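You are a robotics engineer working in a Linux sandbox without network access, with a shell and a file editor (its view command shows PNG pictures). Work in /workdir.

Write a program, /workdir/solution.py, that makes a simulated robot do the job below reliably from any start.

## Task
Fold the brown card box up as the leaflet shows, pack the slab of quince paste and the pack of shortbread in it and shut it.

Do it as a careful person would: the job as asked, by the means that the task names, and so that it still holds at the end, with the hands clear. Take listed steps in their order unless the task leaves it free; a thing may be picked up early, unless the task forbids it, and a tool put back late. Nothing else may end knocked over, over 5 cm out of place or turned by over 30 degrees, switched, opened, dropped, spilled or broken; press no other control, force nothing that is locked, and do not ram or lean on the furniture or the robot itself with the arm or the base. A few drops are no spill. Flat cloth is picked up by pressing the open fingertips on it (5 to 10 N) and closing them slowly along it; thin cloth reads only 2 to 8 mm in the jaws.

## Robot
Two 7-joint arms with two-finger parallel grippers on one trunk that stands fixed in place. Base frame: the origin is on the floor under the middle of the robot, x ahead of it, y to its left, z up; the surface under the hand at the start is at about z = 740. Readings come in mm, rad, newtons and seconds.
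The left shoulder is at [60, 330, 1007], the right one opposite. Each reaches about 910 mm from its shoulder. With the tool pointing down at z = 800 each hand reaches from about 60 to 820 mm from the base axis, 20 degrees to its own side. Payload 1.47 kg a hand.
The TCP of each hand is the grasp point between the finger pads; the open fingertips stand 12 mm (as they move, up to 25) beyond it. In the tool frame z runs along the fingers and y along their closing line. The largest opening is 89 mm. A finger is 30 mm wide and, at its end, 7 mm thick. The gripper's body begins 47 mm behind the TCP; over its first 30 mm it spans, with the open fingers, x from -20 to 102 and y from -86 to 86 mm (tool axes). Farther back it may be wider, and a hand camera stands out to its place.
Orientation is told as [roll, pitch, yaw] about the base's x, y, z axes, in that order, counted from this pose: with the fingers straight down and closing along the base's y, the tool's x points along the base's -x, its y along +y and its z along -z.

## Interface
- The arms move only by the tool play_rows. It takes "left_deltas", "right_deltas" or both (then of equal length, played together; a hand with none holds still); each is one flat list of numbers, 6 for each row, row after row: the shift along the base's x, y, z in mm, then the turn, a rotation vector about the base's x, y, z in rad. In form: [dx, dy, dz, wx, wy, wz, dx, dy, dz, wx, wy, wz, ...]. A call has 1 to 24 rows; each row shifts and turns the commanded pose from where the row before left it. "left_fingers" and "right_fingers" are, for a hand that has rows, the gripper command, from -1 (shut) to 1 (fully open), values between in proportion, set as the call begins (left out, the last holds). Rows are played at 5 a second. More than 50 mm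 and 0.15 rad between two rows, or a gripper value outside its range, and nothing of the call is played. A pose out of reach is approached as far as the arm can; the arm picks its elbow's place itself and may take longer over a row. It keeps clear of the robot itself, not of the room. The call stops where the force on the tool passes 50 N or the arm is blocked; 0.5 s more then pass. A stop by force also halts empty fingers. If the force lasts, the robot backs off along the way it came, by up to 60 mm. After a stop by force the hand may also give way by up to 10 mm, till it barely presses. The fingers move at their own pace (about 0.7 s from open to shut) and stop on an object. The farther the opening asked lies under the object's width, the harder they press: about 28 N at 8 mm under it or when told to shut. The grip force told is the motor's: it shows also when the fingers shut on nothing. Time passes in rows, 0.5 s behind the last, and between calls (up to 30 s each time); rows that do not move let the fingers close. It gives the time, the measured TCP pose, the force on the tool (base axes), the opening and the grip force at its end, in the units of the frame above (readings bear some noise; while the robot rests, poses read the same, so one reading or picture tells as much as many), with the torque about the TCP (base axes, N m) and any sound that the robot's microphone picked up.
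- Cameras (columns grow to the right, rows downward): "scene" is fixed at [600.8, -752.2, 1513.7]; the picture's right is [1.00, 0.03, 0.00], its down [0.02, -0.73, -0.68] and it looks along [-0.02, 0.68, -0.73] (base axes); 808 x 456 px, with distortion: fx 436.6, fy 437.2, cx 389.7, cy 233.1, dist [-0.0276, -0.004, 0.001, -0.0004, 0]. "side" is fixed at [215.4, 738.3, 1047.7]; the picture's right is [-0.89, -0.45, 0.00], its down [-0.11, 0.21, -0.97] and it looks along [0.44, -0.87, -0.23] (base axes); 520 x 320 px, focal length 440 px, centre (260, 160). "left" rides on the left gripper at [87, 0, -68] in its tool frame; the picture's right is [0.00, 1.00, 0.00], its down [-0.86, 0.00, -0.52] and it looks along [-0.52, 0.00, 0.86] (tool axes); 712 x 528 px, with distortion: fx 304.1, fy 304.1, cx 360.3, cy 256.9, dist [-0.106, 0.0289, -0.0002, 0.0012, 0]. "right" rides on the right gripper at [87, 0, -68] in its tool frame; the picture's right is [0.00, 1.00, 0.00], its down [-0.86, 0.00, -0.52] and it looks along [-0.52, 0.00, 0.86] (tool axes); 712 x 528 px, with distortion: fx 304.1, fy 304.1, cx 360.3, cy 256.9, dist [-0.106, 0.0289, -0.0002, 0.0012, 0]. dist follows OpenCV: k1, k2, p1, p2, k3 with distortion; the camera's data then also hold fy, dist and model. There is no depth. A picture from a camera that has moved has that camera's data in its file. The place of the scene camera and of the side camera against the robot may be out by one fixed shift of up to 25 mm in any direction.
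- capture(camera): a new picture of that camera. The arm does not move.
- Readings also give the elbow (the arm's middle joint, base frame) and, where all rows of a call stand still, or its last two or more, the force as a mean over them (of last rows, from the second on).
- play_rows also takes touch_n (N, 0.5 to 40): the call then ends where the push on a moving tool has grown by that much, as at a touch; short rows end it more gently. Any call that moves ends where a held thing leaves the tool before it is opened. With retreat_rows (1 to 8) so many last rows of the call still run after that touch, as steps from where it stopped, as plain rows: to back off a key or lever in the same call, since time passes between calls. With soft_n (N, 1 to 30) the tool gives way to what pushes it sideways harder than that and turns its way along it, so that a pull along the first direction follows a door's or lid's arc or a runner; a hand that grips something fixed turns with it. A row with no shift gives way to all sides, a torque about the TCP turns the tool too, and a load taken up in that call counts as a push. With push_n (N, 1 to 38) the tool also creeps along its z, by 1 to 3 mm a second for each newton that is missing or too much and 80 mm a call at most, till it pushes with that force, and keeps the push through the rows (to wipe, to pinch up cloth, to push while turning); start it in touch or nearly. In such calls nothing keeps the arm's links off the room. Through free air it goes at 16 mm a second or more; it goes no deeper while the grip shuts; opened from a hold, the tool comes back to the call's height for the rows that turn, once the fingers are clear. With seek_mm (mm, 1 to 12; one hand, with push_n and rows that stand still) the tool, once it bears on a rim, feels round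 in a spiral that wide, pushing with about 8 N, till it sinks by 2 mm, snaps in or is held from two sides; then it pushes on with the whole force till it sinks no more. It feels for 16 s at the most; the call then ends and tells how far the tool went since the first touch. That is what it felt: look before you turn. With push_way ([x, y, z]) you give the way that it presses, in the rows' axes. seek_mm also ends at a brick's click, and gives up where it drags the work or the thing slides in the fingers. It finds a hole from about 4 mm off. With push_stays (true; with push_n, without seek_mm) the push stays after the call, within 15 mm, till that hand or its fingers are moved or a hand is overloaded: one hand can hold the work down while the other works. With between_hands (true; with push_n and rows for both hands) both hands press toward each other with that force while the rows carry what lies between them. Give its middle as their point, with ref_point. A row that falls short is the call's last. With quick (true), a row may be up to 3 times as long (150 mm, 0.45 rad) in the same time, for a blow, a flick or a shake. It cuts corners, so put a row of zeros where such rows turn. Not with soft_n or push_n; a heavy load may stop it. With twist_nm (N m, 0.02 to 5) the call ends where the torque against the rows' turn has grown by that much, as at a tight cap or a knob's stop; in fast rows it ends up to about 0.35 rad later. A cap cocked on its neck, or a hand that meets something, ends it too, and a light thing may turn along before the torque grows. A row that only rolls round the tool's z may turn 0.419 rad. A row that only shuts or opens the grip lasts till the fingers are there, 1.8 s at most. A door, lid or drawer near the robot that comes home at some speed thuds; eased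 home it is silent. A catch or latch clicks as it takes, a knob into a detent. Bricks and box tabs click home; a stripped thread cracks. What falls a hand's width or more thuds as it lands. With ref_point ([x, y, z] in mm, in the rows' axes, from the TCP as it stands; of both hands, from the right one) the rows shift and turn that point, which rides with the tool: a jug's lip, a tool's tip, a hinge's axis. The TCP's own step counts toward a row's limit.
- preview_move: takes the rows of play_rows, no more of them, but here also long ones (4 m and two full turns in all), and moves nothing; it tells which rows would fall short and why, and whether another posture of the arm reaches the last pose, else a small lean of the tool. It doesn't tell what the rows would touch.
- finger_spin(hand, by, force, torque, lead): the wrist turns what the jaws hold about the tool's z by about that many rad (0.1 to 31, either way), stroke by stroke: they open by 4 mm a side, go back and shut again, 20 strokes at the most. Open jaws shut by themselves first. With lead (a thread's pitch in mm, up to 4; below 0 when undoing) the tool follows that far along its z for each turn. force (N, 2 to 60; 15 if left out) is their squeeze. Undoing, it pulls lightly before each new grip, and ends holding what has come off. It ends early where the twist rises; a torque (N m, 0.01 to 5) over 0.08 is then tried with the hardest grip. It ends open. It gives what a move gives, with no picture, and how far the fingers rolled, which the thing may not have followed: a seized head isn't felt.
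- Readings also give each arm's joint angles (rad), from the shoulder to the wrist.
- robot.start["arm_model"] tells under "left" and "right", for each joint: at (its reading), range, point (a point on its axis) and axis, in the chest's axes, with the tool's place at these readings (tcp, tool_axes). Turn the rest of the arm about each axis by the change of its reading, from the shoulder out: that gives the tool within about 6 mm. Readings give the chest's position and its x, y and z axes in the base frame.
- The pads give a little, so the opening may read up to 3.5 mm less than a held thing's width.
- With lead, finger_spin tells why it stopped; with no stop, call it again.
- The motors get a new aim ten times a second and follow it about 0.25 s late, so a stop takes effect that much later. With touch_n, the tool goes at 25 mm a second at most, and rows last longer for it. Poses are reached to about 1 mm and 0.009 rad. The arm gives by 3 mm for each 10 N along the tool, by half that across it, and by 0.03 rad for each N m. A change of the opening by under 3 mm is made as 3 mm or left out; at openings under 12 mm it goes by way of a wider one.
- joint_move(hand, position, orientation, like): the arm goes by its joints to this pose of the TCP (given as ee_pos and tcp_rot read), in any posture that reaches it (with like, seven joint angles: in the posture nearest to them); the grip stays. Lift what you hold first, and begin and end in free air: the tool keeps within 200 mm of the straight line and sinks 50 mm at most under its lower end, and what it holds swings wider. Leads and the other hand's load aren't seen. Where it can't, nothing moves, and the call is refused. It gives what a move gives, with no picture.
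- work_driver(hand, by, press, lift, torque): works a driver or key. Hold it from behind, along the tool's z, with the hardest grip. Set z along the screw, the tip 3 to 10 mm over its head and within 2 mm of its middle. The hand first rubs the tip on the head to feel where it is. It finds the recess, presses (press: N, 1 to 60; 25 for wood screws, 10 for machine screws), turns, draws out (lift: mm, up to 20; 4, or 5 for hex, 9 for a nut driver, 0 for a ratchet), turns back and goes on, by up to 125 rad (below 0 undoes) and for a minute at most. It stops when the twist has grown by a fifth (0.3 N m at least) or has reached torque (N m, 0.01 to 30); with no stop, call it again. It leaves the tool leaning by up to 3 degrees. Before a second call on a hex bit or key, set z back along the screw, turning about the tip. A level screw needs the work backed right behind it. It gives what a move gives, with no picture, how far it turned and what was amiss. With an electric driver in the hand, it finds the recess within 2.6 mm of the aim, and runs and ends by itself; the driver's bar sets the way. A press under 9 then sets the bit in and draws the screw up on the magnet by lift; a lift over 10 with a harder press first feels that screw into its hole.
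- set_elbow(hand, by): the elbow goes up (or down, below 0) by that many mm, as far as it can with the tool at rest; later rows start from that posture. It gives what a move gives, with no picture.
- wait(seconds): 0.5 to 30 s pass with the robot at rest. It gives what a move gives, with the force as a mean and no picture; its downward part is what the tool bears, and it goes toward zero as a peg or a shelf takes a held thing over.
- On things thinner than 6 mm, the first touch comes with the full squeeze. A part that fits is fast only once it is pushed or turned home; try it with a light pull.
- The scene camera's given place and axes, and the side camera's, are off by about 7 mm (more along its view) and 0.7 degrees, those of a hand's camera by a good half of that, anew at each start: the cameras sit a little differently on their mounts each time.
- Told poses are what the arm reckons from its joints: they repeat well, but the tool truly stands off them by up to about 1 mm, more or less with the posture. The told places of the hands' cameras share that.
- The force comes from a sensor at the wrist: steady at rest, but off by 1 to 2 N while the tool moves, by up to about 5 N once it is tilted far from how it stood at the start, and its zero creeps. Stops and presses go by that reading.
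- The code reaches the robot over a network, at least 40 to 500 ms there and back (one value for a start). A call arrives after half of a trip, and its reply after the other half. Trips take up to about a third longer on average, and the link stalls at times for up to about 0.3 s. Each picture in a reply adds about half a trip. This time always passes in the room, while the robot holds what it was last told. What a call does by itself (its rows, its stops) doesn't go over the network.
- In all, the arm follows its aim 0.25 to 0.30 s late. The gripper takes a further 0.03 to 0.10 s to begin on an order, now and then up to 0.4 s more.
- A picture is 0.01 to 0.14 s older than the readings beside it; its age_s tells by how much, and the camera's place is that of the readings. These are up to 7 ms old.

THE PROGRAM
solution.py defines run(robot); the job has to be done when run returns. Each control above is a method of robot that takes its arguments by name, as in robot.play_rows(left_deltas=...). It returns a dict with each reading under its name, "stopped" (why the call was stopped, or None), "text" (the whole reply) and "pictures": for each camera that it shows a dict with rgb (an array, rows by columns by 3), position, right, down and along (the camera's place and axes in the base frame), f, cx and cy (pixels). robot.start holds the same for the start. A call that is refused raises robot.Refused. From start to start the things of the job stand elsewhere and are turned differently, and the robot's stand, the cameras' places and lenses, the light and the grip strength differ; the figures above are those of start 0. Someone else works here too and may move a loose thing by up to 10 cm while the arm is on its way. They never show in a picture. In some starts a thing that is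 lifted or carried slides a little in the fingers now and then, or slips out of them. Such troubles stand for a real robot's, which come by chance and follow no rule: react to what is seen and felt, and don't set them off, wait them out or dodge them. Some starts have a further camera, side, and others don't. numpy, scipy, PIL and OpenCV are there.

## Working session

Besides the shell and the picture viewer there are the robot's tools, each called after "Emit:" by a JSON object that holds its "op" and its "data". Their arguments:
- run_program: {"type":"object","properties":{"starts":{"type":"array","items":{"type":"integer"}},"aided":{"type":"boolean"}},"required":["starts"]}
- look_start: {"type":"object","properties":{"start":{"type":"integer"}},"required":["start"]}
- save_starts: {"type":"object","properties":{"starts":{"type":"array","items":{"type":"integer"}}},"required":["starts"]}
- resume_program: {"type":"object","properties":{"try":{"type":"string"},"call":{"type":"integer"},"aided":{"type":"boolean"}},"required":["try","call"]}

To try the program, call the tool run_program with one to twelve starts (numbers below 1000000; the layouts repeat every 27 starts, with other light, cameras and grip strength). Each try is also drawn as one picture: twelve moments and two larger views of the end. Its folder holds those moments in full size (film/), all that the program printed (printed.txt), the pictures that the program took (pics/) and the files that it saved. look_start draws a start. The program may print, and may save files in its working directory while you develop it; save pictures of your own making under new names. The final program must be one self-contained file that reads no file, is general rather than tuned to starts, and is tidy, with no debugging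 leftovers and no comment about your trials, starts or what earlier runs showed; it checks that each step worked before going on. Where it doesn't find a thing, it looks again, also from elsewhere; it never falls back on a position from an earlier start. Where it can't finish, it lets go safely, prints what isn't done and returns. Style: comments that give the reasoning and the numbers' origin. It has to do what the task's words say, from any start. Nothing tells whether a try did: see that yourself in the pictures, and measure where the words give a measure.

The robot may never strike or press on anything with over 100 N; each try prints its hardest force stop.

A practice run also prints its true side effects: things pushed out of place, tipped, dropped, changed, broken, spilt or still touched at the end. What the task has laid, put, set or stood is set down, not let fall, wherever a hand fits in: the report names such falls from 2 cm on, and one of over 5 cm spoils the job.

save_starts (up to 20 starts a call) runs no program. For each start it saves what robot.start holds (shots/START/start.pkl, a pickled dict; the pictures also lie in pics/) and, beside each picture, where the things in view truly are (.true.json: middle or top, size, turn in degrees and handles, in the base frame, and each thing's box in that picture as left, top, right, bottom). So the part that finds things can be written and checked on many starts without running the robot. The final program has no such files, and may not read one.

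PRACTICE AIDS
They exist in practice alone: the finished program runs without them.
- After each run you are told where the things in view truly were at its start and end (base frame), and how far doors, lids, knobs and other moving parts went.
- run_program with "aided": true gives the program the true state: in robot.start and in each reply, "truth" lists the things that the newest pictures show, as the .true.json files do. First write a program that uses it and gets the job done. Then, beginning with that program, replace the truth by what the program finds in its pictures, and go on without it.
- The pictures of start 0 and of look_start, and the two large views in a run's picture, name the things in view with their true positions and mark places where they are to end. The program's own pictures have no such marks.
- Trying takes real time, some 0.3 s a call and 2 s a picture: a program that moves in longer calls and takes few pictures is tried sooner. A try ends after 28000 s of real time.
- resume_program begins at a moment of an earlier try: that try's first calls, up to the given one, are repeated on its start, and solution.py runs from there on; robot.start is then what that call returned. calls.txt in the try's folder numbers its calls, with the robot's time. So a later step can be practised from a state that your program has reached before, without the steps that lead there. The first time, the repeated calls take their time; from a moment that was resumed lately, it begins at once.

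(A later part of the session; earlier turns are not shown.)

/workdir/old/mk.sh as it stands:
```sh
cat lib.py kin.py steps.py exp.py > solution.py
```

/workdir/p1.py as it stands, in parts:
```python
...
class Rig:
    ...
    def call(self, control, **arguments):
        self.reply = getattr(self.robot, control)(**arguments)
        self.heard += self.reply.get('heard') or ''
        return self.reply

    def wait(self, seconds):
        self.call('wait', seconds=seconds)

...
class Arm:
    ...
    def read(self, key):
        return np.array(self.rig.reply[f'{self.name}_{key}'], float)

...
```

```bash
cd /workdir && cat p2.py p3.py dev.py
```

```text
# ------------------------------------------------------------------------------------------------
# The things. Box axes: origin under the middle of the base, u across the blank and away from the
# robot, v along it towards the lid, z up. The sizes are measured from pictures of the flat blank.

CARD = 3.0              # thickness
HALF = 86.6             # from the middle of the base to its four creases
WALL = 54.9             # height of the walls between creases
RIM = WALL + CARD       # height of the folded front wall's top
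EAR_HINGE = 83.2        # v of the creases between the sides and their ears
LID_HALF = 82.0         # u of the wings' creases
LID = 163.1             # from the lid's crease to the flap's
LID_END = HALF + WALL + LID
WING, FLAP = 43.0, 46.4
INNER_HINGE, INNER_END = 148.6, 200.2   # -v of the inner wall's crease and of its edge
SLAB = vec(125.0, 52.0, 17.0)           # both goods


def both_sides(half):
    return half + [(-u, v) for u, v in half[::-1]]


def make_panels():
    """name: (parent, point on the crease, way out from the crease, outline), all as it lies flat."""
    top = HALF + WALL
    panels = {
        'base': (None, (0, 0), (0, 1), both_sides([(HALF, -HALF), (HALF, HALF)])),
        'front': ('base', (0, -HALF), (0, -1), both_sides([(HALF, -top), (HALF, -HALF)])),
        'top': ('front', (0, -top), (0, -1), both_sides([(82, -INNER_HINGE), (82, -top)])),
        'inner': ('top', (0, -INNER_HINGE), (0, -1), both_sides([(79, -INNER_END), (82, -INNER_HINGE)])),
        'back': ('base', (0, HALF), (0, 1), both_sides([(HALF, HALF), (HALF, top)])),
        'lid': ('back', (0, top), (0, 1), both_sides([(LID_HALF, top), (LID_HALF, LID_END)])),
        'flap': ('lid', (0, LID_END), (0, 1), both_sides([(77, LID_END), (65, LID_END + FLAP)])),
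    }
    side = vec((HALF, -EAR_HINGE), (top, -EAR_HINGE), (top, EAR_HINGE), (HALF, EAR_HINGE))
    ear = vec((89, EAR_HINGE), (140, EAR_HINGE), (140, 123), (130, 142), (89, 142))
    wing = vec((82, 148), (92, 155), (108, 174), (125, 200), (125, 281), (82, 298))
    for su in (-1, 1):
        panels['side', su] = ('base', (su * HALF, 0), (su, 0), side * (su, 1))
        panels['wing', su] = ('lid', (su * LID_HALF, 0), (su, 0), wing * (su, 1))
        for sv in (-1, 1):
            panels['ear', su, sv] = (('side', su), (0, sv * EAR_HINGE), (0, sv), ear * (su, sv))
    return {name: (parent, vec(*at, 0), vec(*out, 0), np.c_[outline, np.zeros(len(outline))])
            for name, (parent, at, out, outline) in panels.items()}


PANELS = make_panels()


class Box:
    """Where the box lies and how far each crease is folded.

    The blank is the same on both sides of its long axis. So where the lid points to the robot's
    right, the box axes are simply mirrored (`mirror` is -1) and the hands swap their parts.
    """

    def __init__(self, place=(0.0, 0.0, 0.0), mirror=1.0):
        self.place = vec(*place)    # x, y, yaw
        self.mirror = mirror
        self.folds = dict.fromkeys(PANELS, 0.0)

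    def axes(self):
        return turn(self.place[2]) * (1.0, self.mirror, 1.0)

    def world(self, points):
        return np.asarray(points, float) @ self.axes().T + (*self.place[:2], TABLE)

    def pose(self, point, spin, lean=(0.0, 0.0), width=0.0, offset=(0.0, 0.0)):
        """As hand_pose, with everything given in box axes."""
        pose = hand_pose(point, spin, lean, width, offset)
        return np.r_[self.world(pose[:3]), self.mirror * spin + self.place[2], self.axes()[:2, :2] @ pose[4:]]

    def frames(self):
        """For each panel the rotation and shift that take its flat mid-plane to box axes."""
        frames = {None: (np.eye(3), CARD / 2 * UP)}
        for name, (parent, at, out, _) in PANELS.items():
            rotation, shift = frames[parent]
            fold = turn(self.folds[name], np.cross(out, UP))
            frames[name] = (rotation @ fold, shift + rotation @ (at - fold @ at))
        return frames

    def outlines(self):
        frames = self.frames()
        return [self.world(panel[3] @ frames[name][0].T + frames[name][1]) for name, panel in PANELS.items()]


class Slab:
    """One of the goods: its name, its place (x, y, yaw) and the height of what it lies on."""

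    def __init__(self, name):
        self.name = name
        self.place = None
        self.floor = 0.0

    def point(self, height, along=0.0):
        return np.r_[self.place[:2] + along * polar(self.place[2]), TABLE + self.floor + height]

    def outlines(self):
        corners = vec((1, 1, 0), (-1, 1, 0), (-1, -1, 0), (1, -1, 0)) * SLAB / 2
        return [corners @ turn(self.place[2]).T + self.point(SLAB[2])]


# ------------------------------------------------------------------------------------------------
# Seeing

CELL = 4.0                                  # the table is mapped from above in cells of this size
MAP_X, MAP_Y = np.meshgrid(np.arange(200, 1050, CELL), np.arange(-850, 850, CELL), indexing='ij')


def painted(outlines):
    """The map's cells that these outlines cover."""
    mask = np.zeros(MAP_X.shape, np.uint8)
    for outline in outlines:
        cells = (outline[:, 1::-1] - (MAP_Y[0, 0], MAP_X[0, 0])) / CELL
        cv2.fillConvexPoly(mask, np.round(cells * 16).astype(np.int32), 1, cv2.LINE_8, 4)
    return mask > 0


def distance_to(mask):
    return CELL * cv2.distanceTransform((~mask).astype(np.uint8), cv2.DIST_L2, 5)


class Picture:
    def __init__(self, data):
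        self.data = data
        self.position = vec(*data['position'])
        self.axes = np.array([data['right'], data['down'], data['along']], float).T
        logs = np.log(cv2.GaussianBlur(data['rgb'].astype(np.float32), (0, 0), 0.8) + 8)
        self.colour = np.dstack([logs[..., 0] - logs[..., 1], logs[..., 2] - logs[..., 1], logs[..., 1]])

    def pixels(self, points):
        seen = (points - self.position) @ self.axes
        depth = np.maximum(seen[..., 2], 1e-3)
        x, y = np.clip(seen[..., 0] / depth, -3, 3), np.clip(seen[..., 1] / depth, -3, 3)
        k1, k2, p1, p2, k3 = self.data.get('dist', np.zeros(5))
        r = x * x + y * y
        gain = 1 + r * (k1 + r * (k2 + r * k3))
        x, y = x * gain + 2 * p1 * x * y + p2 * (r + 2 * x * x), y * gain + p1 * (r + 2 * y * y) + 2 * p2 * x * y
        return np.stack([self.data['cx'] + self.data['f'] * x, self.data['cy'] + self.data.get('fy', self.data['f']) * y], -1)

    def sample(self, pixels):
        return cv2.remap(self.colour, pixels.astype(np.float32), None, cv2.INTER_LINEAR, borderValue=(np.nan,) * 3)

    def from_above(self, height):
        view = self.sample(self.pixels(np.dstack([MAP_X, MAP_Y, np.full(MAP_X.shape, TABLE + height)])))
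        middle = view[(MAP_X > 500) & (MAP_X < 750) & (abs(MAP_Y) < 550)]
        middle = middle[middle[:, 1] < -0.12]
        yellow = middle[:, 2] - 4 * middle[:, 0]
        return view - np.median(middle[yellow > np.median(yellow)], 0)


class Eyes:
    def __init__(self, rig):
        self.rig = rig

    def take(self, arm):
        return Picture(self.rig.call('capture', camera=arm.name)['pictures'][arm.name])

    def bare_table(self, pictures):
        views = [p.from_above(0) for p in pictures]
        return np.any([(v[..., 0] + 0.5 * v[..., 1] < 0.09) & (abs(v[..., 1]) < 0.15) & (v[..., 2] > -0.9) for v in views], 0)

    def table_edge(self, bare):
        bare = cv2.morphologyEx(bare.astype(np.uint8), cv2.MORPH_OPEN, np.ones((7, 3)))[:, abs(MAP_Y[0]) < 500]
        return float(np.median(MAP_X[bare.argmax(0)[bare.any(0)], 0])) - CELL / 2


# ---- development only
import json,sys,traceback
LOG=open('log.txt','w'); META=open('meta.jsonl','w')
def log(*a): print(*a,file=LOG,flush=True)
I=lambda a,d=0:' '.join(f'{x:.{d}f}' for x in a)
def tname(name,m):
    if isinstance(name,str): return {'base':'','front':'front wall','top':'wall top','inner':'inner wall','back':'back wall','lid':'lid','flap':'lid flap'}[name]
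    lr='right' if name[1]*m>0 else 'left'
    return lr+{'side':' side','wing':' lid wing','ear':(' back ear' if name[-1]>0 else ' front ear')}[name[0]]
def short(n): return n[:2].upper() if isinstance(n,str) else n[0][0].upper()+'nf'[n[1]>0]+('FB'[n[2]>0] if len(n)>2 else '')
class Truth:
    def __init__(s): s.T={}; s.fresh=set(); s.box=Box(); s.first=True
    def note(s,r):
        t=r.get('truth')
        if not t: return
        t={x['name'].replace('brown card box','').strip():x for x in (t['things'] if isinstance(t,dict) else t)}
        s.T.update(t); s.fresh=set(t)
        if '' not in t: return
        c=vec(*t['']['centre'][:2])
        if s.first:
            k=[k for k in('back wall','lid','front wall','left back ear','right back ear') if k in t]
            if not k: return
            s.box.mirror=float(np.sign((t[k[0]]['pivot'][1]-c[1])*(-1 if k[0]=='front wall' else 1))); s.first=False
        m=s.box.mirror
        for n in PANELS:
            if n!='base' and tname(n,m) in t: s.box.folds[n]=t[tname(n,m)]['now']
        fr=s.box.frames(); P=[0j]; Q=[complex(*c)]
        for n,(par,at,out,ol) in PANELS.items():
            if n!='base' and tname(n,m) in t and (par=='base' or abs(s.box.folds['back'])<1 and abs(s.box.folds['lid'])<1 and n in('lid','flap')):
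                p=fr[par][0]@at+fr[par][1]; P.append(complex(p[0],m*p[1])); Q.append(complex(*t[tname(n,m)]['pivot'][:2]))
        P,Q=np.array(P),np.array(Q); y0=wrapped(t['']['yaw'],90) if abs(wrapped(t['']['yaw'],90))<35 or len(P)<2 else None
        z=((Q-Q.mean())*np.conj(P-P.mean())).sum()
        if y0 is not None: z+=1e4*np.exp(1j*np.radians(y0))
        o=Q.mean()-P.mean()*z/abs(z); s.box.place=vec(o.real,o.imag,np.degrees(np.angle(z)))
    def line(s):
        return f"| {I(s.box.place)} t{s.T['']['tilt']} "+' '.join(f"{short(n)}{'=' if tname(n,s.box.mirror) in s.fresh else '?'}{a:.0f}" for n,a in s.box.folds.items() if abs(a)>2.4) if '' in s.T else ''
TR=Truth()
class DevRig(Rig):
    n=0; job=None; prev=''
    def call(s,control,**a):
        r=super().call(control,**a); s.n+=1; TR.note(r)
        if control=='capture':
            print(json.dumps(dict(n=s.n,cam=a['camera'],tag=s.tag,place=TR.box.place.tolist(),mirror=TR.box.mirror,folds=list(TR.box.folds.values()),T={k:v for k,v in TR.T.items() if k in TR.fresh and 'moves' not in v},
                est=s.job.box.place.tolist(),estfolds=list(s.job.box.folds.values()),arms={x.name:[x.pose().tolist(),float(x.read('width'))] for x in(s.left,s.right)})),file=META,flush=True)
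            return r
        f=sys._getframe(1); who=[]
        while f and len(who)<1:
            if isinstance(f.f_locals.get('self'),Job): who.append(f'{f.f_code.co_name}:{f.f_lineno}')
            f=f.f_back
        b=s.job.box; B=b.axes(); out=[]
        for x in(s.left,s.right):
            F=x.force()@B; h='H' if x is s.job.lid_arm else 'F' if x is s.job.front_arm else x.name[0]
            if x.name+'_deltas' in a or a.get('hand')==x.name: out.append(f"{h}({I((x.pose()[:3]-b.world((0,0,0)))@B)}) f({I(F)}) w{x.read('width'):.0f}")
            elif np.linalg.norm(F)>1.5: out.append(f"{h}f({I(F)})")
        extra=[l[:130] for l in r['text'].split('\n') if not re.match(r'(time|chest|truth|stop|(left|right)(_| joints allow))',l)]
        st=r['stopped']; t=TR.line(); t,s.prev=('' if t==s.prev else t),t
        log(s.n,*who,*out,*extra,'' if not st else 'TOUCH' if 'as was asked' in st else 'LEFT' if 'held thing left' in st else 'STOP '+st[:120],t)
        return r
    tag=''
Rig=DevRig
class Aided(Job):
    def truth_box(s):
        s.box.place=TR.box.place.copy(); s.box.mirror=TR.box.mirror
    def truth_slab(s,slab):
        if slab.name in TR.fresh:
            t=TR.T[slab.name]; slab.place=vec(*t['centre'][:2],t['yaw']); slab.floor=round(t['centre'][2]-748.5); return True
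    def survey(s,arms=None):
        P=[]
        for arm in arms or (s.rig.left,s.rig.right):
            s.rig.tag='survey'; P.append(s.eyes.take(arm)); s.truth_box()
            for g in s.goods: s.truth_slab(g)
        if not arms:
            s.bare=s.eyes.bare_table(P)
            if s.edge is None: s.edge=s.eyes.table_edge(s.bare)
        log('   survey',s.edge,I(s.box.place),s.box.mirror,*[g.place for g in s.goods])
    def survey_near(s): s.truth_box()
    def look(s,arm,tag):
        s.rig.tag=tag; s.eyes.take(arm); s.truth_box(); t=TR.line(); log('   look',tag,t); s.rig.prev=t
    def look_at_slab(s,arm,slab):
        s.rig.tag='slab'; s.eyes.take(arm); ok=s.truth_slab(slab); log('   slab',slab.name,ok,slab.place); return ok
def run(robot):
    TR.note(robot.start); job=Aided(robot); job.rig.job=job
    try:
        for step in job.steps():
            log('==',step.__name__,job.rig.n,f"{job.rig.reply['time']:.0f}s"); step()
        log('DONE',TR.line(),[(TR.T[g.name]['centre'],TR.T[g.name]['yaw']) for g in job.goods])
    except Exception as e:
        log('FAILED',traceback.format_exc()[-500:] if not isinstance(e,Failed) else e)
```

```bash
cd /workdir && cat p4.py
```

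```text
# ------------------------------------------------------------------------------------------------
# The job

DWELL = 12.0    # s. A crease keeps half of its fold at once, and 0.59 of it if held for this long.
HOLD = 36.0     # the holding hand's press: the table's grip then outweighs most of a folding push


class Crease:
    """Hand poses round a level crease that lies on the table; `out` points along the flat panel."""

    def __init__(self, box, at, out, spin):
        self.box, self.at, self.out, self.spin = box, vec(*at, 0), vec(*out, 0), spin

    def outwards(self):
        return self.box.axes() @ self.out

    def pad(self, distance, height, lean=4.0, width=OPEN, which=1):
        """The tip of the outer pad (which=1) or of the inner one (-1), so far out and so high."""
        point = self.at + distance * self.out + height * UP
        return self.box.pose(point, self.spin, lean * self.out[:2], width, which * width / 2 * self.out[:2])

    def on_panel(self, angle, radius, lean, width, which=1, drop=0.0):
        """That pad's tip against its face of the panel, when the panel stands at `angle`."""
        distance, height = radius * polar(angle) + CARD / 2 * polar(angle - 90 * which)
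        return self.pad(distance, height + CARD / 2 - drop, lean, width, which)


class Job:
    def __init__(self, robot):
        self.rig = Rig(robot)
        self.eyes = Eyes(self.rig)
        self.box = Box()
        self.goods = [Slab('slab of quince paste'), Slab('pack of shortbread')]
        self.front_arm = self.lid_arm = None
        self.edge = self.bare = None

    # --- getting ready --------------------------------------------------------------------------

    def outlook(self, arm):
        """High over the table, with the camera looking nearly straight down."""
        return vec(520, 250 * arm.side, TABLE + 370, 0, -24, 0)

    def find_all(self):
        arms = self.rig.left, self.rig.right
        self.rig.play({arm: arm.path(np.r_[arm.aim[:2], TABLE + 370, arm.aim[3:]],
                                     np.r_[450, 300 * arm.side, TABLE + 370, arm.aim[3:]]) for arm in arms})
        for arm in arms:
            arm.unwind(self.outlook(arm))
        self.survey()
        self.front_arm, self.lid_arm = arms[::-1] if self.box.mirror > 0 else arms

    def work_place(self):
        """Near the edge, so that the far side is in reach and clear of the leaflet."""
        return vec(self.edge + 108, -120 * self.box.mirror, 0)

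    def nearer_arm(self, slab):
        return self.rig.left if slab.place[1] > self.box.place[1] + 74 * self.box.mirror else self.rig.right

    def slide_slab(self, arm, slab, target):
        """Drag a slab by its top: the pads grip it better than the table does."""
        lean = arm.lean_to_reach(slab.place)
        arm.travel(hand_pose(slab.point(110), 0, lean), 150, width=OPEN)
        if not self.approach(arm, slab, lambda height: hand_pose(slab.point(height), 0, lean), (90, 45)):
            return
        arm.move(hand_pose(slab.point(SLAB[2] + 12), 0, lean), width=0, step=8)
        if arm.touch(hand_pose(slab.point(SLAB[2] - 5), 0, lean)):
            arm.load(6 * UP, rows=4)
            arm.push(-UP, 6, arm.path(shifted(arm.aim, np.r_[target - slab.place[:2], 0]), step=10))
            slab.place[:2] = target
        arm.let_off(60 * UP)

    def clear_the_way(self):
        """Slide each of the goods out of the ground that the blank and the fingers will sweep."""
        for _ in range(6):
            stages = np.linspace(self.box.place, self.work_place(), 12)
            room = distance_to(painted([o for place in stages for o in Box(place, self.box.mirror).outlines()]))
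            in_the_way = [slab for slab in self.goods if room[painted(slab.outlines())].min() < 30]
            if not in_the_way:
                return
            slab = in_the_way[0]
            arm = self.nearer_arm(slab)
            free = self.bare | (distance_to(painted(slab.outlines())) < 25)
            radius = np.linalg.norm(SLAB[:2]) / 2
            fits = (room > radius + 40) & (distance_to(~free) > radius + 10)
            fits &= np.hypot(MAP_X - arm.shoulder[0], MAP_Y - arm.shoulder[1]) < 670
            fits &= (MAP_Y - slab.place[1]) * arm.side > -20
            if not fits.any():
                raise Failed(f'no free place for the {slab.name}')
            best = np.argmin(np.hypot(MAP_X - slab.place[0], MAP_Y - slab.place[1])[fits])
            self.slide_slab(arm, slab, vec(MAP_X[fits][best], MAP_Y[fits][best]))
            arm.travel(self.outlook(arm), 150, width=OPEN)
            self.survey()
        raise Failed('the goods could not be moved clear of the blank')

    def place_blank(self):
        """Drag the blank to the work place under two fingertips; two can turn it, one cannot."""
        spots = {self.front_arm: (0, -40), self.lid_arm: (0, 200)}
        for _ in range(4):
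            self.clear_the_way()
            error = self.work_place() - self.box.place
            if abs(error[0]) < 6 and abs(error[1]) < 15 and abs(error[2]) < 2.5:
                return

            def at(arm, height, place=None):
                point = Box(self.box.place if place is None else place, self.box.mirror).world((*spots[arm], height))
                return hand_pose(point, 0, leans[arm])

            leans = {arm: arm.lean_to_reach(self.box.world((*spot, 0))) for arm, spot in spots.items()}
            self.rig.play({arm: arm.path(at(arm, 200), at(arm, 14), step=35) for arm in spots}, dict.fromkeys(spots, 0))
            for arm in spots:
                arm.tare()
                arm.touch(at(arm, -4))
                arm.load(8 * UP, rows=4)
            self.survey_near()
            start = self.box.place.copy()
            count = int(max(np.linalg.norm(error[:2]) / 6, abs(error[2]) / 1.5)) + 2
            places = np.linspace(start, self.work_place(), count)
            self.rig.play({arm: [arm.aim + at(arm, 0, place) - at(arm, 0, start) for place in places] for arm in spots},
                          push_n=8.0, push_way=[0.0, 0.0, -1.0])
            for arm in spots:
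                arm.let_off(40 * UP)
            self.rig.play({arm: arm.path(shifted(arm.aim, 120 * UP), self.outlook(arm), step=40) for arm in spots},
                          dict.fromkeys(spots, OPEN))
            self.survey()
        raise Failed('the blank could not be slid to the work place')

    def calibrate(self):
        """Look at the blank from three sides with each hand; that shows how the cameras sit."""
        for arm, other, views in ((self.lid_arm, self.front_arm, ((0, 90, 150, -90), (-10, 150, 200, 0), (0, 150, 120, 90))),
                                  (self.front_arm, self.lid_arm, ((0, -20, 120, 90), (-10, -30, 200, 0), (0, -30, 130, -90)))):
            self.park(other)
            for u, v, z, spin in views:
                arm.travel(self.box.pose((u, v, z), spin), 150, width=OPEN)
                self.look(arm, 'calib')

    def park(self, arm, spin=0.0):
        arm.travel(self.box.pose((-20, 450 if arm is self.lid_arm else -310, 200), spin), 170)

    # --- holding --------------------------------------------------------------------------------

    def hold(self, arm, v, lean, width=40.0, force=HOLD, level=None):
        """Press the card down at (0, v), leaning along v, away from where the other hand works."""
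        if level is None:
            level = CARD + FINGER_WIDE / 2 * abs(polar(lean)[1])    # a leaning finger stands on its corner
        def at(height):
            return self.box.pose((0, v, level + height), 90 * np.sign(lean), (0, lean), width)
        arm.travel(at(90), 130, width=width)
        self.look(arm, 'prehold')
        arm.move(at(8), step=15)
        if not arm.touch(at(-8), 3.0):
            raise Failed('the box was not under the holding hand')
        arm.load(force * UP, push_stays=True)

    def brace(self, holder, reaction):
        """Set the sideways force on the holding hand, so that a push does not shift the blank."""
        for _ in range(2):
            error = (holder.force() - reaction) * (1, 1, 0)
            if np.linalg.norm(error) < 2.5:
                break
            aim = shifted(holder.aim, holder.compliance() @ error)
            holder.move(*[aim] * 4, push_n=HOLD, push_way=[0.0, 0.0, -1.0], push_stays=True)

    # --- folding --------------------------------------------------------------------------------

    def meet_edge(self, arm, crease, length):
        """Set the outer pad down beside a flat panel and bring it up to the panel's edge."""
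        arm.move(crease.pad(length + 7, 30), crease.pad(length + 7, 5), step=15, width=OPEN)
        arm.touch(crease.pad(length + 7, -2), step=1)
        arm.push(-crease.outwards(), 4)

    def prise(self, arm, holder, crease, length, force, angle):
        """No finger gets under flat card: press a pad against its edge and lift it by friction."""
        out = crease.outwards()
        arm.travel(crease.pad(length + 7, 90), 110, width=OPEN)
        self.brace(holder, -7 * out)
        for _ in range(4):
            self.look(arm, 'preprise')
            self.meet_edge(arm, crease, length)
            arm.load(force * out, rows=5)
            arc = [shifted(arm.aim, length * ((polar(a)[0] - 1) * out + polar(a)[1] * UP)) for a in np.linspace(0, angle, 19)[1:]]
            arm.push(-out, force, arc)
            lifted = arm.force() @ out > 3
            arm.let_off(20 * out + (0 if lifted else 15) * UP)
            if lifted:
                self.brace(holder, -2 * out)
                self.look(arm, 'prised')
                return
            arm.move(crease.pad(length + 7, 90))
        raise Failed('a panel slipped off the pad each time')

    def fold_up(self, arm, holder, name, crease, length, over, radius, force):
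        """Fold a flat panel up, and on to `over` degrees, from where it springs back to 0.59 of that."""
        width, lean = 35.0, 12.0
        self.prise(arm, holder, crease, length, force, 40)

        def pad(distance, height):
            return crease.pad(distance, height, lean, width)

        def on_panel(angle):
            return crease.on_panel(angle, radius, lean * np.clip((over - angle) / (over - 90), 0, 1), width)

        arm.move(pad(length + 10, 45), pad(length + 10, 30), step=10, width=width)
        arm.move(pad(length + 8, 3), step=10)
        # The edge now stands clear of the table and rides up the pad, till the tip is behind the panel.
        arm.move(*[crease.on_panel(a, length - 2, lean, width, drop=9) for a in range(14, 47, 4)],
                 pad(0.43 * length, 0.58 * length), pad(0.25 * length, radius - 2), on_panel(90), step=7)
        arm.move(*[on_panel(a) for a in np.linspace(90, over, 9)], step=7)
        arm.move(*[shifted(arm.aim, (on_panel(over) - arm.pose())[:3])] * 2)   # make up what the arm gives
        self.rig.wait(DWELL)
        arm.reckon_aim()
        arm.move(*[crease.on_panel(a, radius, 0, width) for a in np.linspace(over, 85, 7)],
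                 crease.pad(20, radius, 0, width), step=8)
        arm.move(crease.pad(20, 110, 0, width), step=15)
        self.box.folds[name] = 0.59 * over
        self.look(arm, 'folded')

    def fold_sides(self):
        self.park(self.front_arm, -90)
        self.hold(self.lid_arm, 45, 25)
        for su in (1, -1):
            # Beyond 142 degrees the ears would be bent back by the panels that still lie flat.
            crease = Crease(self.box, (su * HALF, -45), (su, 0), -90)
            self.fold_up(self.front_arm, self.lid_arm, ('side', su), crease, WALL, 141, 42, 15)
        self.lid_arm.let_off(90 * UP)

    def fold_ear(self, su, sv, over):
        """Turn an ear with the nearly shut fingers as a fork: a push would only bend the side over."""
        arm = self.front_arm

        def at(angle, height=28):
            along, across = 38 * polar(angle)
            return self.box.pose((su * (HALF - across), sv * (EAR_HINGE + along), height), su * sv * (angle - 90))

        arm.travel(at(0, 95), 95, width=45)
        self.look(arm, 'preear')
        arm.move(at(0), step=15)
        arm.move(at(0), width=9)
        arm.move(*[at(a) for a in np.linspace(0, over, 22)])
        self.rig.wait(DWELL)
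        arm.move(*[at(a) for a in np.linspace(over, 85, 9)])
        arm.move(at(85), at(85), at(85, 95), step=20, width=25)
        self.box.folds['ear', su, sv] = 0.56 * over
        self.look(arm, 'ear')

    def fold_ears(self):
        self.hold(self.lid_arm, 235, 25, force=25)
        for su, sv, over in ((-1, -1, 150), (1, -1, 150), (1, 1, 156), (-1, 1, 156)):
            self.fold_ear(su, sv, over)
        self.park(self.front_arm)
        self.lid_arm.let_off(90 * UP)

    def raise_front(self, crease):
        """Stand the front wall up, with the wall top and the inner wall in line above it."""
        arm, length = self.front_arm, INNER_END - HALF
        self.prise(arm, self.lid_arm, Crease(self.box, (0, -146), (0, -1), 0), INNER_END - 146, 11, 50)
        # The edge has sprung back only part way, so a second stroke has the pad well below it.
        self.meet_edge(arm, crease, length)
        start, out = arm.aim, crease.outwards()
        arm.move(*[shifted(start, z * UP - out * (length - np.sqrt((length - min(4, z / 10)) ** 2 - (z + 4) ** 2)))
                   for z in range(4, 65, 4)])
        arm.move(crease.pad(65, 75), crease.pad(40, 80), step=8)
        arm.move(crease.pad(3, 85, 0, 30), step=8, width=30)

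    def crease_wall_top(self, crease):
        """Crease the wall top by pulling the front wall out from under the fork that holds the inner wall.

        A crease softens once it gives, so of the two close ones only the first to give takes the
        fold. If that is the inner wall's, the wall cannot be rolled far enough for the tabs.
        """
        arm, width = self.front_arm, 16.0
        arm.move(crease.pad(8, 85, 0, width), crease.pad(8, 48, 0, width), step=8, width=width)
        arm.move(*[crease.on_panel(a, 47, -25 * (85 - a) / 70, width, -1) for a in np.linspace(85, 15, 20)])
        self.rig.wait(10)
        arm.move(crease.pad(40, 40, 0, width, -1), step=5)
        arm.move(arm.aim, width=60)
        arm.move(crease.pad(40, 120, 0, width, -1), step=10)
        self.box.folds.update(front=35.0, top=44.0)
        self.look(arm, 'walltop')

    def tuck_inner_wall(self, crease):
        """The inner finger rolls the inner wall over and down; the jaws then shut on the double wall."""
        arm, width = self.front_arm, 42.0

        def behind(front, top, lean, gap=0.0):
            distance, height = WALL * polar(front) + 36 * polar(front + top) + (CARD / 2 + gap) * polar(front + top - 90)
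            return crease.pad(distance, height + CARD / 2, lean, width, -1)

        arm.move(shifted(behind(35, 45, 40, 25), 60 * UP), width=width)
        arm.move(behind(35, 45, 40, 25), behind(35, 45, 40), step=10)
        arm.move(behind(60, 52, 40), behind(88, 60, 36), step=5)
        arm.move(behind(89, 75, 28), behind(90, 90, 20), step=3)
        arm.move(crease.pad(2, 44, 8, width), crease.pad(2, 36, 0, width), crease.pad(2, 7, 0, width), step=2, swing=2.3)
        for width in (30, 22, 16, 10, 0):
            arm.move(*[crease.pad(2, 7, 0, max(width, 10))] * 4, width=width)
        arm.move(*[crease.pad(2, 8, 0, 10)] * 4, width=30)
        arm.move(crease.pad(2, 100, 0, 10))
        self.box.folds.update(front=90.0, top=72.0, inner=107.0)
        self.look(arm, 'tucked')

    def press_tabs_home(self):
        arm = self.front_arm
        arm.move(self.box.pose((0, -81, RIM + 12), 0), width=0)
        arm.tare()
        arm.touch(self.box.pose((0, -81, RIM - 8), 0), 3.0)
        for force in (12, 20):
            if self.rig.heard.count('click') < 2:
                arm.load(force * UP, rows=8)
        arm.let_off(60 * UP)
        return self.rig.heard.count('click') >= 2

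    def fold_front(self):
        self.hold(self.lid_arm, 50, 28, width=0)
        crease = Crease(self.box, (0, -HALF), (0, -1), 0)
        self.rig.heard = ''
        self.raise_front(crease)
        self.crease_wall_top(crease)
        self.tuck_inner_wall(crease)
        if not self.press_tabs_home():
            raise Failed('the tabs of the inner wall did not click into their slots')
        self.box.folds.update({name: 89.0 for name in PANELS if name[0] in ('side', 'ear')}, top=80.0, inner=99.0)
        self.look(self.front_arm, 'tray')
        self.park(self.front_arm, -90)
        self.lid_arm.let_off(110 * UP)

    def fold_wings_and_flap(self):
        """Crease them while the table still backs the lid.

        The wings must stand square by themselves to pass inside the side walls. The flap is left
        springy, for only its push on the inner wall keeps the lid down.
        """
        self.park(self.lid_arm, 90)
        self.hold(self.front_arm, 165, -25)
        for su in (1, -1):
            crease = Crease(self.box, (su * LID_HALF, 255), (su, 0), 90)
            self.fold_up(self.lid_arm, self.front_arm, ('wing', su), crease, WING, 155, 34, 17)
        crease = Crease(self.box, (0, LID_END), (0, 1), 0)
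        self.fold_up(self.lid_arm, self.front_arm, 'flap', crease, FLAP, 108, 37, 17)
        self.park(self.lid_arm)
        self.front_arm.let_off(120 * UP)

    def hold_front_wall(self):
        self.hold(self.front_arm, -HALF - CARD / 2, -30, force=20, level=RIM)

    def raise_back_wall(self):
        """Lift the lid by its flap. The pull keeps the lid's own crease straight, so the back wall's gives."""
        arm, flap = self.lid_arm, self.box.folds['flap']
        self.hold_front_wall()

        def at(angle, back=0.0):
            # The hand lags the flap a little, which spares the wrist and steadies the lid's crease.
            slope = 0.8 * angle + flap
            v, z = (HALF, CARD / 2) + (WALL + LID + min(1, angle / 10)) * polar(angle) + (18 + back) * polar(slope)
            return self.box.pose((0, v, z), 0, (0, 90 - slope))

        arm.travel(at(0, 80), 130, width=36)
        self.look(arm, 'prepinch')
        arm.move(at(0), step=12)
        arm.move(at(0), width=0)
        arm.move(*[at(a) for a in np.linspace(0, 70, 25)[1:]])
        self.rig.wait(3)
        arm.move(*[at(a) for a in np.linspace(70, 28, 9)[1:]])
        arm.move(at(28), width=40)
        arm.move(at(28, 80))
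        self.box.folds.update(back=23.0, flap=57.0)
        self.look(arm, 'backwall')
        self.park(arm)
        self.front_arm.let_off(90 * UP)
        self.park(self.front_arm)

    # --- packing --------------------------------------------------------------------------------

    def approach(self, arm, slab, pose_at, heights):
        """Come down over a slab in stages and look at each; False if it is no longer there."""
        for height in heights:
            arm.move(pose_at(height), step=20)
            before = slab.place.copy()
            if not self.look_at_slab(arm, slab) or np.linalg.norm((slab.place - before)[:2]) > 20:
                arm.move(shifted(arm.aim, 80 * UP))
                return False
        arm.tare()
        return True

    def grasp(self, arm, slab):
        """Take a slab across its width; False if it was not where it had been seen."""
        def at(height):
            return hand_pose(slab.point(height), spin + wrapped(slab.place[2] - spin, 180), width=SLAB[1])

        spin = wrapped(slab.place[2], 180)
        arm.travel(at(110), 190, width=78)
        if not self.approach(arm, slab, at, (90, 32)):
            return False
        arm.move(at(26), step=8)
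        if not arm.touch(at(4), 3.0, step=4):
            arm.move(at(4), width=SLAB[1] - 9)
            if abs(arm.read('width') - SLAB[1]) < 5:
                return True
        arm.move(arm.aim, width=78)
        arm.move(shifted(arm.aim, 100 * UP))
        return False

    def carry_in(self, arm, slab, v_down, v_end):
        """Carry a slab into the tray and set it down; False if it slipped out on the way."""
        def at(v, height):
            return self.box.pose((0, v, CARD + 4 + height), 0, width=SLAB[1])

        height = 165 if arm is self.lid_arm else 75     # over the raised lid, or over the front wall
        lifted = np.r_[arm.aim[:2], TABLE + 7 + height, arm.aim[3:]]
        for poses, step in (([shifted(arm.aim, 12 * UP)], 4), ([lifted, at(v_down, height), at(v_down, 70)], 20)):
            if arm.attempt(*poses, step=step, carrying=True) or arm.read('width') < SLAB[1] - 5:
                return False
        self.look(arm, 'inhand')
        arm.tare()
        arm.attempt(at(v_down, 4), step=5, touch_n=4.0, carrying=True)
        arm.attempt(shifted(arm.aim, (v_end - v_down) * self.box.axes()[:, 1]), step=4, carrying=True)
        arm.touch(at(v_end, -4), step=1.5)
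        arm.move(arm.aim, width=SLAB[1] + 7)
        arm.move(shifted(arm.aim, 100 * UP), step=20)
        self.look(arm, 'placed')
        return True

    def pack(self, slab, v_down, v_end):
        for _ in range(6):
            arm = self.nearer_arm(slab)
            out = slab.place[:2] - arm.shoulder
            if np.linalg.norm(out) > 700:
                self.slide_slab(arm, slab, arm.shoulder + 660 * unit(out))
            elif self.grasp(arm, slab) and self.carry_in(arm, slab, v_down, v_end):
                self.park(arm)
                return
            arm.travel(self.outlook(arm), 200, width=OPEN)
            self.survey([arm])
        raise Failed(f'the {slab.name} is not packed')

    def pack_goods(self):
        # The hand's links keep the first slab 20 mm from the front; the second nudges it on.
        self.pack(self.goods[0], -18, -19)
        self.pack(self.goods[1], 48, 38)

    # --- shutting -------------------------------------------------------------------------------

    def on_lid(self, gape, along, off=CARD / 2):
        """(v, z) of a place on the lid when it is `gape` degrees from shut and the back wall stands."""
        return (HALF, WALL + CARD / 2) + along * polar(180 - gape) + off * polar(90 - gape)

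    def shut_lid(self):
        """The lid hand swings the lid over and backs the back wall; the other hand tucks the flap in."""
        arm, other = self.lid_arm, self.front_arm

        def pusher(point, lean=30.0):
            return self.box.pose((0, *point), 0, (0, lean), OPEN, (0, -OPEN / 2 - FINGER_THICK))

        def behind_lid(angle, radius):
            return pusher((HALF, CARD / 2) + radius * polar(angle) + CARD / 2 * polar(angle - 90))

        def closing(gape):
            # Low down, the hand turns with the lid and its rear finger stands just behind the back wall.
            lean = min(30, gape + 8)
            low = ((OPEN + FINGER_THICK) * polar(lean)[0] - 3) / polar(min(gape, 22))[0]
            return pusher(self.on_lid(gape, np.interp(gape, (45, 80), (low, 131))), lean)

        def guide(point):
            return self.box.pose((0, *point), -90, (0, -30), 40, (0, FINGER_WIDE / 2))

        def on_flap(fold):
            return guide(self.on_lid(22, LID, 0) + 32 * polar(158 + fold) + CARD / 2 * polar(68 + fold))

        self.hold_front_wall()
        arm.travel(pusher((350, 200)), 200, width=OPEN)
        self.look(arm, 'preshut')
        arm.move(pusher((335, 55)), step=20)
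        arm.move(pusher((275, 55)), *[behind_lid(*at) for at in ((35, 198), (50, 193), (60, 190), (75, 188), (90, 186))], step=11)
        arm.move(*[closing(gape) for gape in np.arange(85, 32, -2.5)])
        other.let_off(self.box.axes() @ (0, -45, 80))
        arm.move(*[closing(gape) for gape in range(32, 21, -2)])
        other.move(on_flap(30), step=10)
        other.move(*[on_flap(fold) for fold in np.linspace(30, 105, 16)])
        gapes = np.linspace(21, 12, 10)
        self.rig.play({arm: [closing(gape) for gape in gapes],
                       other: [guide((-70.5, np.interp(gape, (17, 22), (71, 85)))) for gape in gapes]})
        other.move(guide((-85, 75)), guide((-130, 130)), step=6)
        arm.move(*[closing(gape) for gape in range(11, -2, -1)])
        self.rig.wait(5)
        arm.move(shifted(arm.aim, self.box.axes() @ (0, 6, 12)), step=2)
        arm.move(shifted(arm.aim, self.box.axes() @ (0, 40, 120)))
        self.box.folds.update(back=88.0, lid=93.0, flap=87.0)
        self.look(arm, 'shut')
        self.look(other, 'shut')
        self.park(other)
        self.park(arm)

    def steps(self):
        return [self.find_all, self.place_blank, self.calibrate, self.fold_sides, self.fold_ears, self.fold_front,
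                self.fold_wings_and_flap, self.raise_back_wall, self.pack_goods, self.shut_lid]
```

```bash
cd /workdir && python - <<'E'
s=open('p1.py').read()
s=s.replace("""        self.reply = getattr(self.robot, control)(**arguments)
        self.heard += self.reply.get('heard') or ''
        return self.reply
""","""        reply = getattr(self.robot, control)(**arguments)
        if control != 'capture':        # a picture comes without readings
            self.reply = reply
        self.heard += reply.get('heard') or ''
        return reply
""")
open('p1.py','w').write(s)
E
sh mk.sh; cat mk.sh; cat l.sh
```

```text
cat p1.py p2.py p3.py p4.py dev.py > solution.py; python3 -m py_compile solution.py
./last.sh ${1:-100} | sed 's/ 74[0-9] y/ y/; s/[LR][BF]E.\(8[4-9]\|9[01]\)[.0-9]* \?//g; s/FW.\(89\|90\|91\) //; s/IW.9[89] //; s/[LR]S.\(8[89]\|90\) \?//g; s/WT.8[01]//' | grep -v ANG
tail -1 $(ls -d runs/* | tail -1)/calls.txt
```

Emit:
{"op": "run_program", "data": {"starts": [14,2], "aided": true}}

```text
start 14: the program ran to its end; ended at 116 s after 62 calls; force stops 0; side effects: none; picture: runs/040_start14/film.png
truly, at the start (base frame, mm): brown card box middle [652.0, 77.0, 741.0], turned 159.0 degrees; slab of quince paste middle [681.0, -362.0, 748.0], turned 16.0 degrees; brown card box inside top [651.0, 75.0, 743.0], turned 159.0 degrees; pack of shortbread middle [558.0, 351.0, 748.0], turned 162.0 degrees; brown card box right front ear middle [585.0, 222.0, 741.0], turned to -0.0 degrees (shut 90.0, open 0.0); brown card box right side middle [545.0, 117.0, 741.0], turned to -0.0 degrees (shut 90.0, open 0.0); brown card box front wall middle [692.0, 184.0, 741.0], turned to -0.0 degrees (shut 90.0, open 0.0); brown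 card box wall top middle [703.0, 213.0, 741.0], turned to -0.0 degrees (shut 90.0, open 0.0); brown card box inner wall middle [714.0, 241.0, 741.0], turned to -0.0 degrees (shut 90.0, open 0.0); brown card box right back ear middle [505.0, 12.0, 741.0], turned to 0.0 degrees (shut 90.0, open 0.0); brown card box right lid wing middle [475.0, -99.0, 741.0], turned to 0.0 degrees (shut 90.0, open 0.0); brown card box left front ear middle [798.0, 142.0, 741.0], turned to -0.0 degrees (shut 90.0, open 0.0); brown card box back wall middle [611.0, -30.0, 741.0], turned to -0.0 degrees (shut 90.0, open 0.0); brown card box left side middle [758.0, 36.0, 741.0], turned to -0.0 degrees (shut 90.0, open 0.0); brown card box lid middle [573.0, -132.0, 741.0], turned to 0.0 degrees (shut 90.0, open 0.0); brown card box lid flap middle [536.0, -230.0, 741.0], turned to 0.0 degrees (shut 90.0, open 0.0)
truly, at the end (base frame, mm): brown card box middle [602.0, 114.0, 742.0], turned 168.0 degrees; slab of quince paste middle [681.0, -362.0, 748.0], turned 16.0 degrees; brown card box inside top [602.0, 112.0, 743.0], turned 168.0 degrees; pack of shortbread middle [556.0, 425.0, 748.0], turned 153.0 degrees; brown card box right front ear middle [514.0, 247.0, 742.0], turned to 0.0 degrees (shut 90.0, open 0.0); brown card box lid flap middle [535.0, -207.0, 742.0], turned to 0.1 degrees (shut 90.0, open 0.0); brown card box right side middle [490.0, 137.0, 742.0], turned to 0.0 degrees (shut 90.0, open 0.0); brown card box front wall middle [626.0, 226.0, 742.0], turned to 0.0 degrees (shut 90.0, open 0.0); brown card box wall top middle [632.0, 256.0, 742.0], turned to -0.0 degrees (shut 90.0, open 0.0); brown card box inner wall middle [638.0, 286.0, 742.0], turned to -0.0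 degrees (shut 90.0, open 0.0); brown card box lid middle [557.0, -105.0, 741.0], turned to 0.0 degrees (shut 90.0, open 0.0); brown card box right lid wing middle [455.0, -87.0, 742.0], turned to 0.3 degrees (shut 90.0, open 0.0); brown card box left lid wing middle [657.0, -129.0, 742.0], turned to 0.2 degrees (shut 90.0, open 0.0)
truly, parts that move: brown card box right front ear turns from 90 (shut) to 0 (open) degrees: -0 at the start, -0 to -0 on the way, 0 at the end; brown card box right side turns from 90 (shut) to 0 (open) degrees: -0 at the start, -0 to -0 on the way, 0 at the end; brown card box front wall turns from 90 (shut) to 0 (open) degrees: -0 at the start, -0 to -0 on the way, 0 at the end; brown card box wall top turns from 90 (shut) to 0 (open) degrees: -0 at the start, -0 to -0 on the way, -0 at the end; brown card box inner wall turns from 90 (shut) to 0 (open) degrees: -0 at the start, -0 to -0 on the way, -0 at the end; brown card box right back ear turns from 90 (shut) to 0 (open) degrees: 0 at the start, 0 to 0 on the way, 0 at the end; brown card box right lid wing turns from 90 (shut) to 0 (open) degrees: 0 at the start, 0 to 0.3 on the way, 0.3 at the end; brown card box left front ear turns from 90 (shut) to 0 (open) degrees: -0 at the start, -0 to -0 on the way, 0 at the end

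start 2: the program ran to its end; ended at 146 s after 76 calls; force stops 0; side effects: none; picture: runs/040_start2/film.png
truly, at the start (base frame, mm): brown card box middle [645.0, 9.0, 741.0], turned 34.0 degrees; slab of quince paste middle [696.0, -336.0, 748.0], turned -7.0 degrees; brown card box inside top [644.0, 10.0, 743.0], turned 34.0 degrees; pack of shortbread middle [682.0, 365.0, 748.0], turned 0.0 degrees
truly, at the end (base frame, mm): brown card box middle [557.0, -112.0, 742.0], turned 14.0 degrees; slab of quince paste middle [723.0, -382.0, 748.0], turned -5.0 degrees; brown card box inside top [557.0, -110.0, 743.0], turned 14.0 degrees; pack of shortbread middle [682.0, 365.0, 748.0], turned 0.0 degrees; brown card box left front ear middle [473.0, -249.0, 742.0], turned to 0.0 degrees (shut 90.0, open 0.0); brown card box lid flap middle [478.0, 206.0, 742.0], turned to 0.3 degrees (shut 90.0, open 0.0); brown card box front wall middle [584.0, -223.0, 742.0], turned to 0.0 degrees (shut 90.0, open 0.0); brown card box wall top middle [592.0, -253.0, 742.0], turned to -0.0 degrees (shut 90.0, open 0.0); brown card box inner wall middle [599.0, -283.0, 742.0], turned to -0.0 degrees (shut 90.0, open 0.0); brown card box left side middle [446.0, -140.0, 742.0], turned to 0.1 degrees (shut 90.0, open 0.0); brown card box lid middle [503.0, 105.0, 741.0], turned to 0.0 degrees (shut 90.0, open 0.0); brown card box right lid wing middle [603.0, 133.0, 742.0], turned to 0.2 degrees (shut 90.0, open 0.0); brown card box right front ear middle [695.0, -194.0, 742.0], turned to 0.0 degrees (shut 90.0, open 0.0); brown card box left lid wing middle [402.0, 83.0, 742.0], turned to 0.5 degrees (shut 90.0, open 0.0)
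truly, parts that move: brown card box lid flap turns from 90 (shut) to 0 (open) degrees: -0 at the start, -0 to 0.3 on the way, 0.3 at the end; brown card box lid turns from 90 (shut) to 0 (open) degrees: 0 at the start, 0 to 0 on the way, 0 at the end; brown card box left lid wing turns from 90 (shut) to 0 (open) degrees: 0 at the start, 0 to 0.5 on the way, 0.5 at the end; brown card box right lid wing turns from 90 (shut) to 0 (open) degrees: 0 at the start, 0 to 0.2 on the way, 0.2 at the end; brown card box back wall turns from 90 (shut) to 0 (open) degrees: -0 at the start, -0 to -0 on the way, -0 at the end; brown card box right back ear turns from 90 (shut) to 0 (open) degrees: 0 at the start, 0 to 0.2 on the way, 0.2 at the end; brown card box left back ear turns from 90 (shut) to 0 (open) degrees: 0 at the start, 0 to 0 on the way, 0 at the end; brown card box left front ear turns from 90 (shut) to 0 (open) degrees: -0 at the start, -0 to -0 on the way, 0 at the end
```

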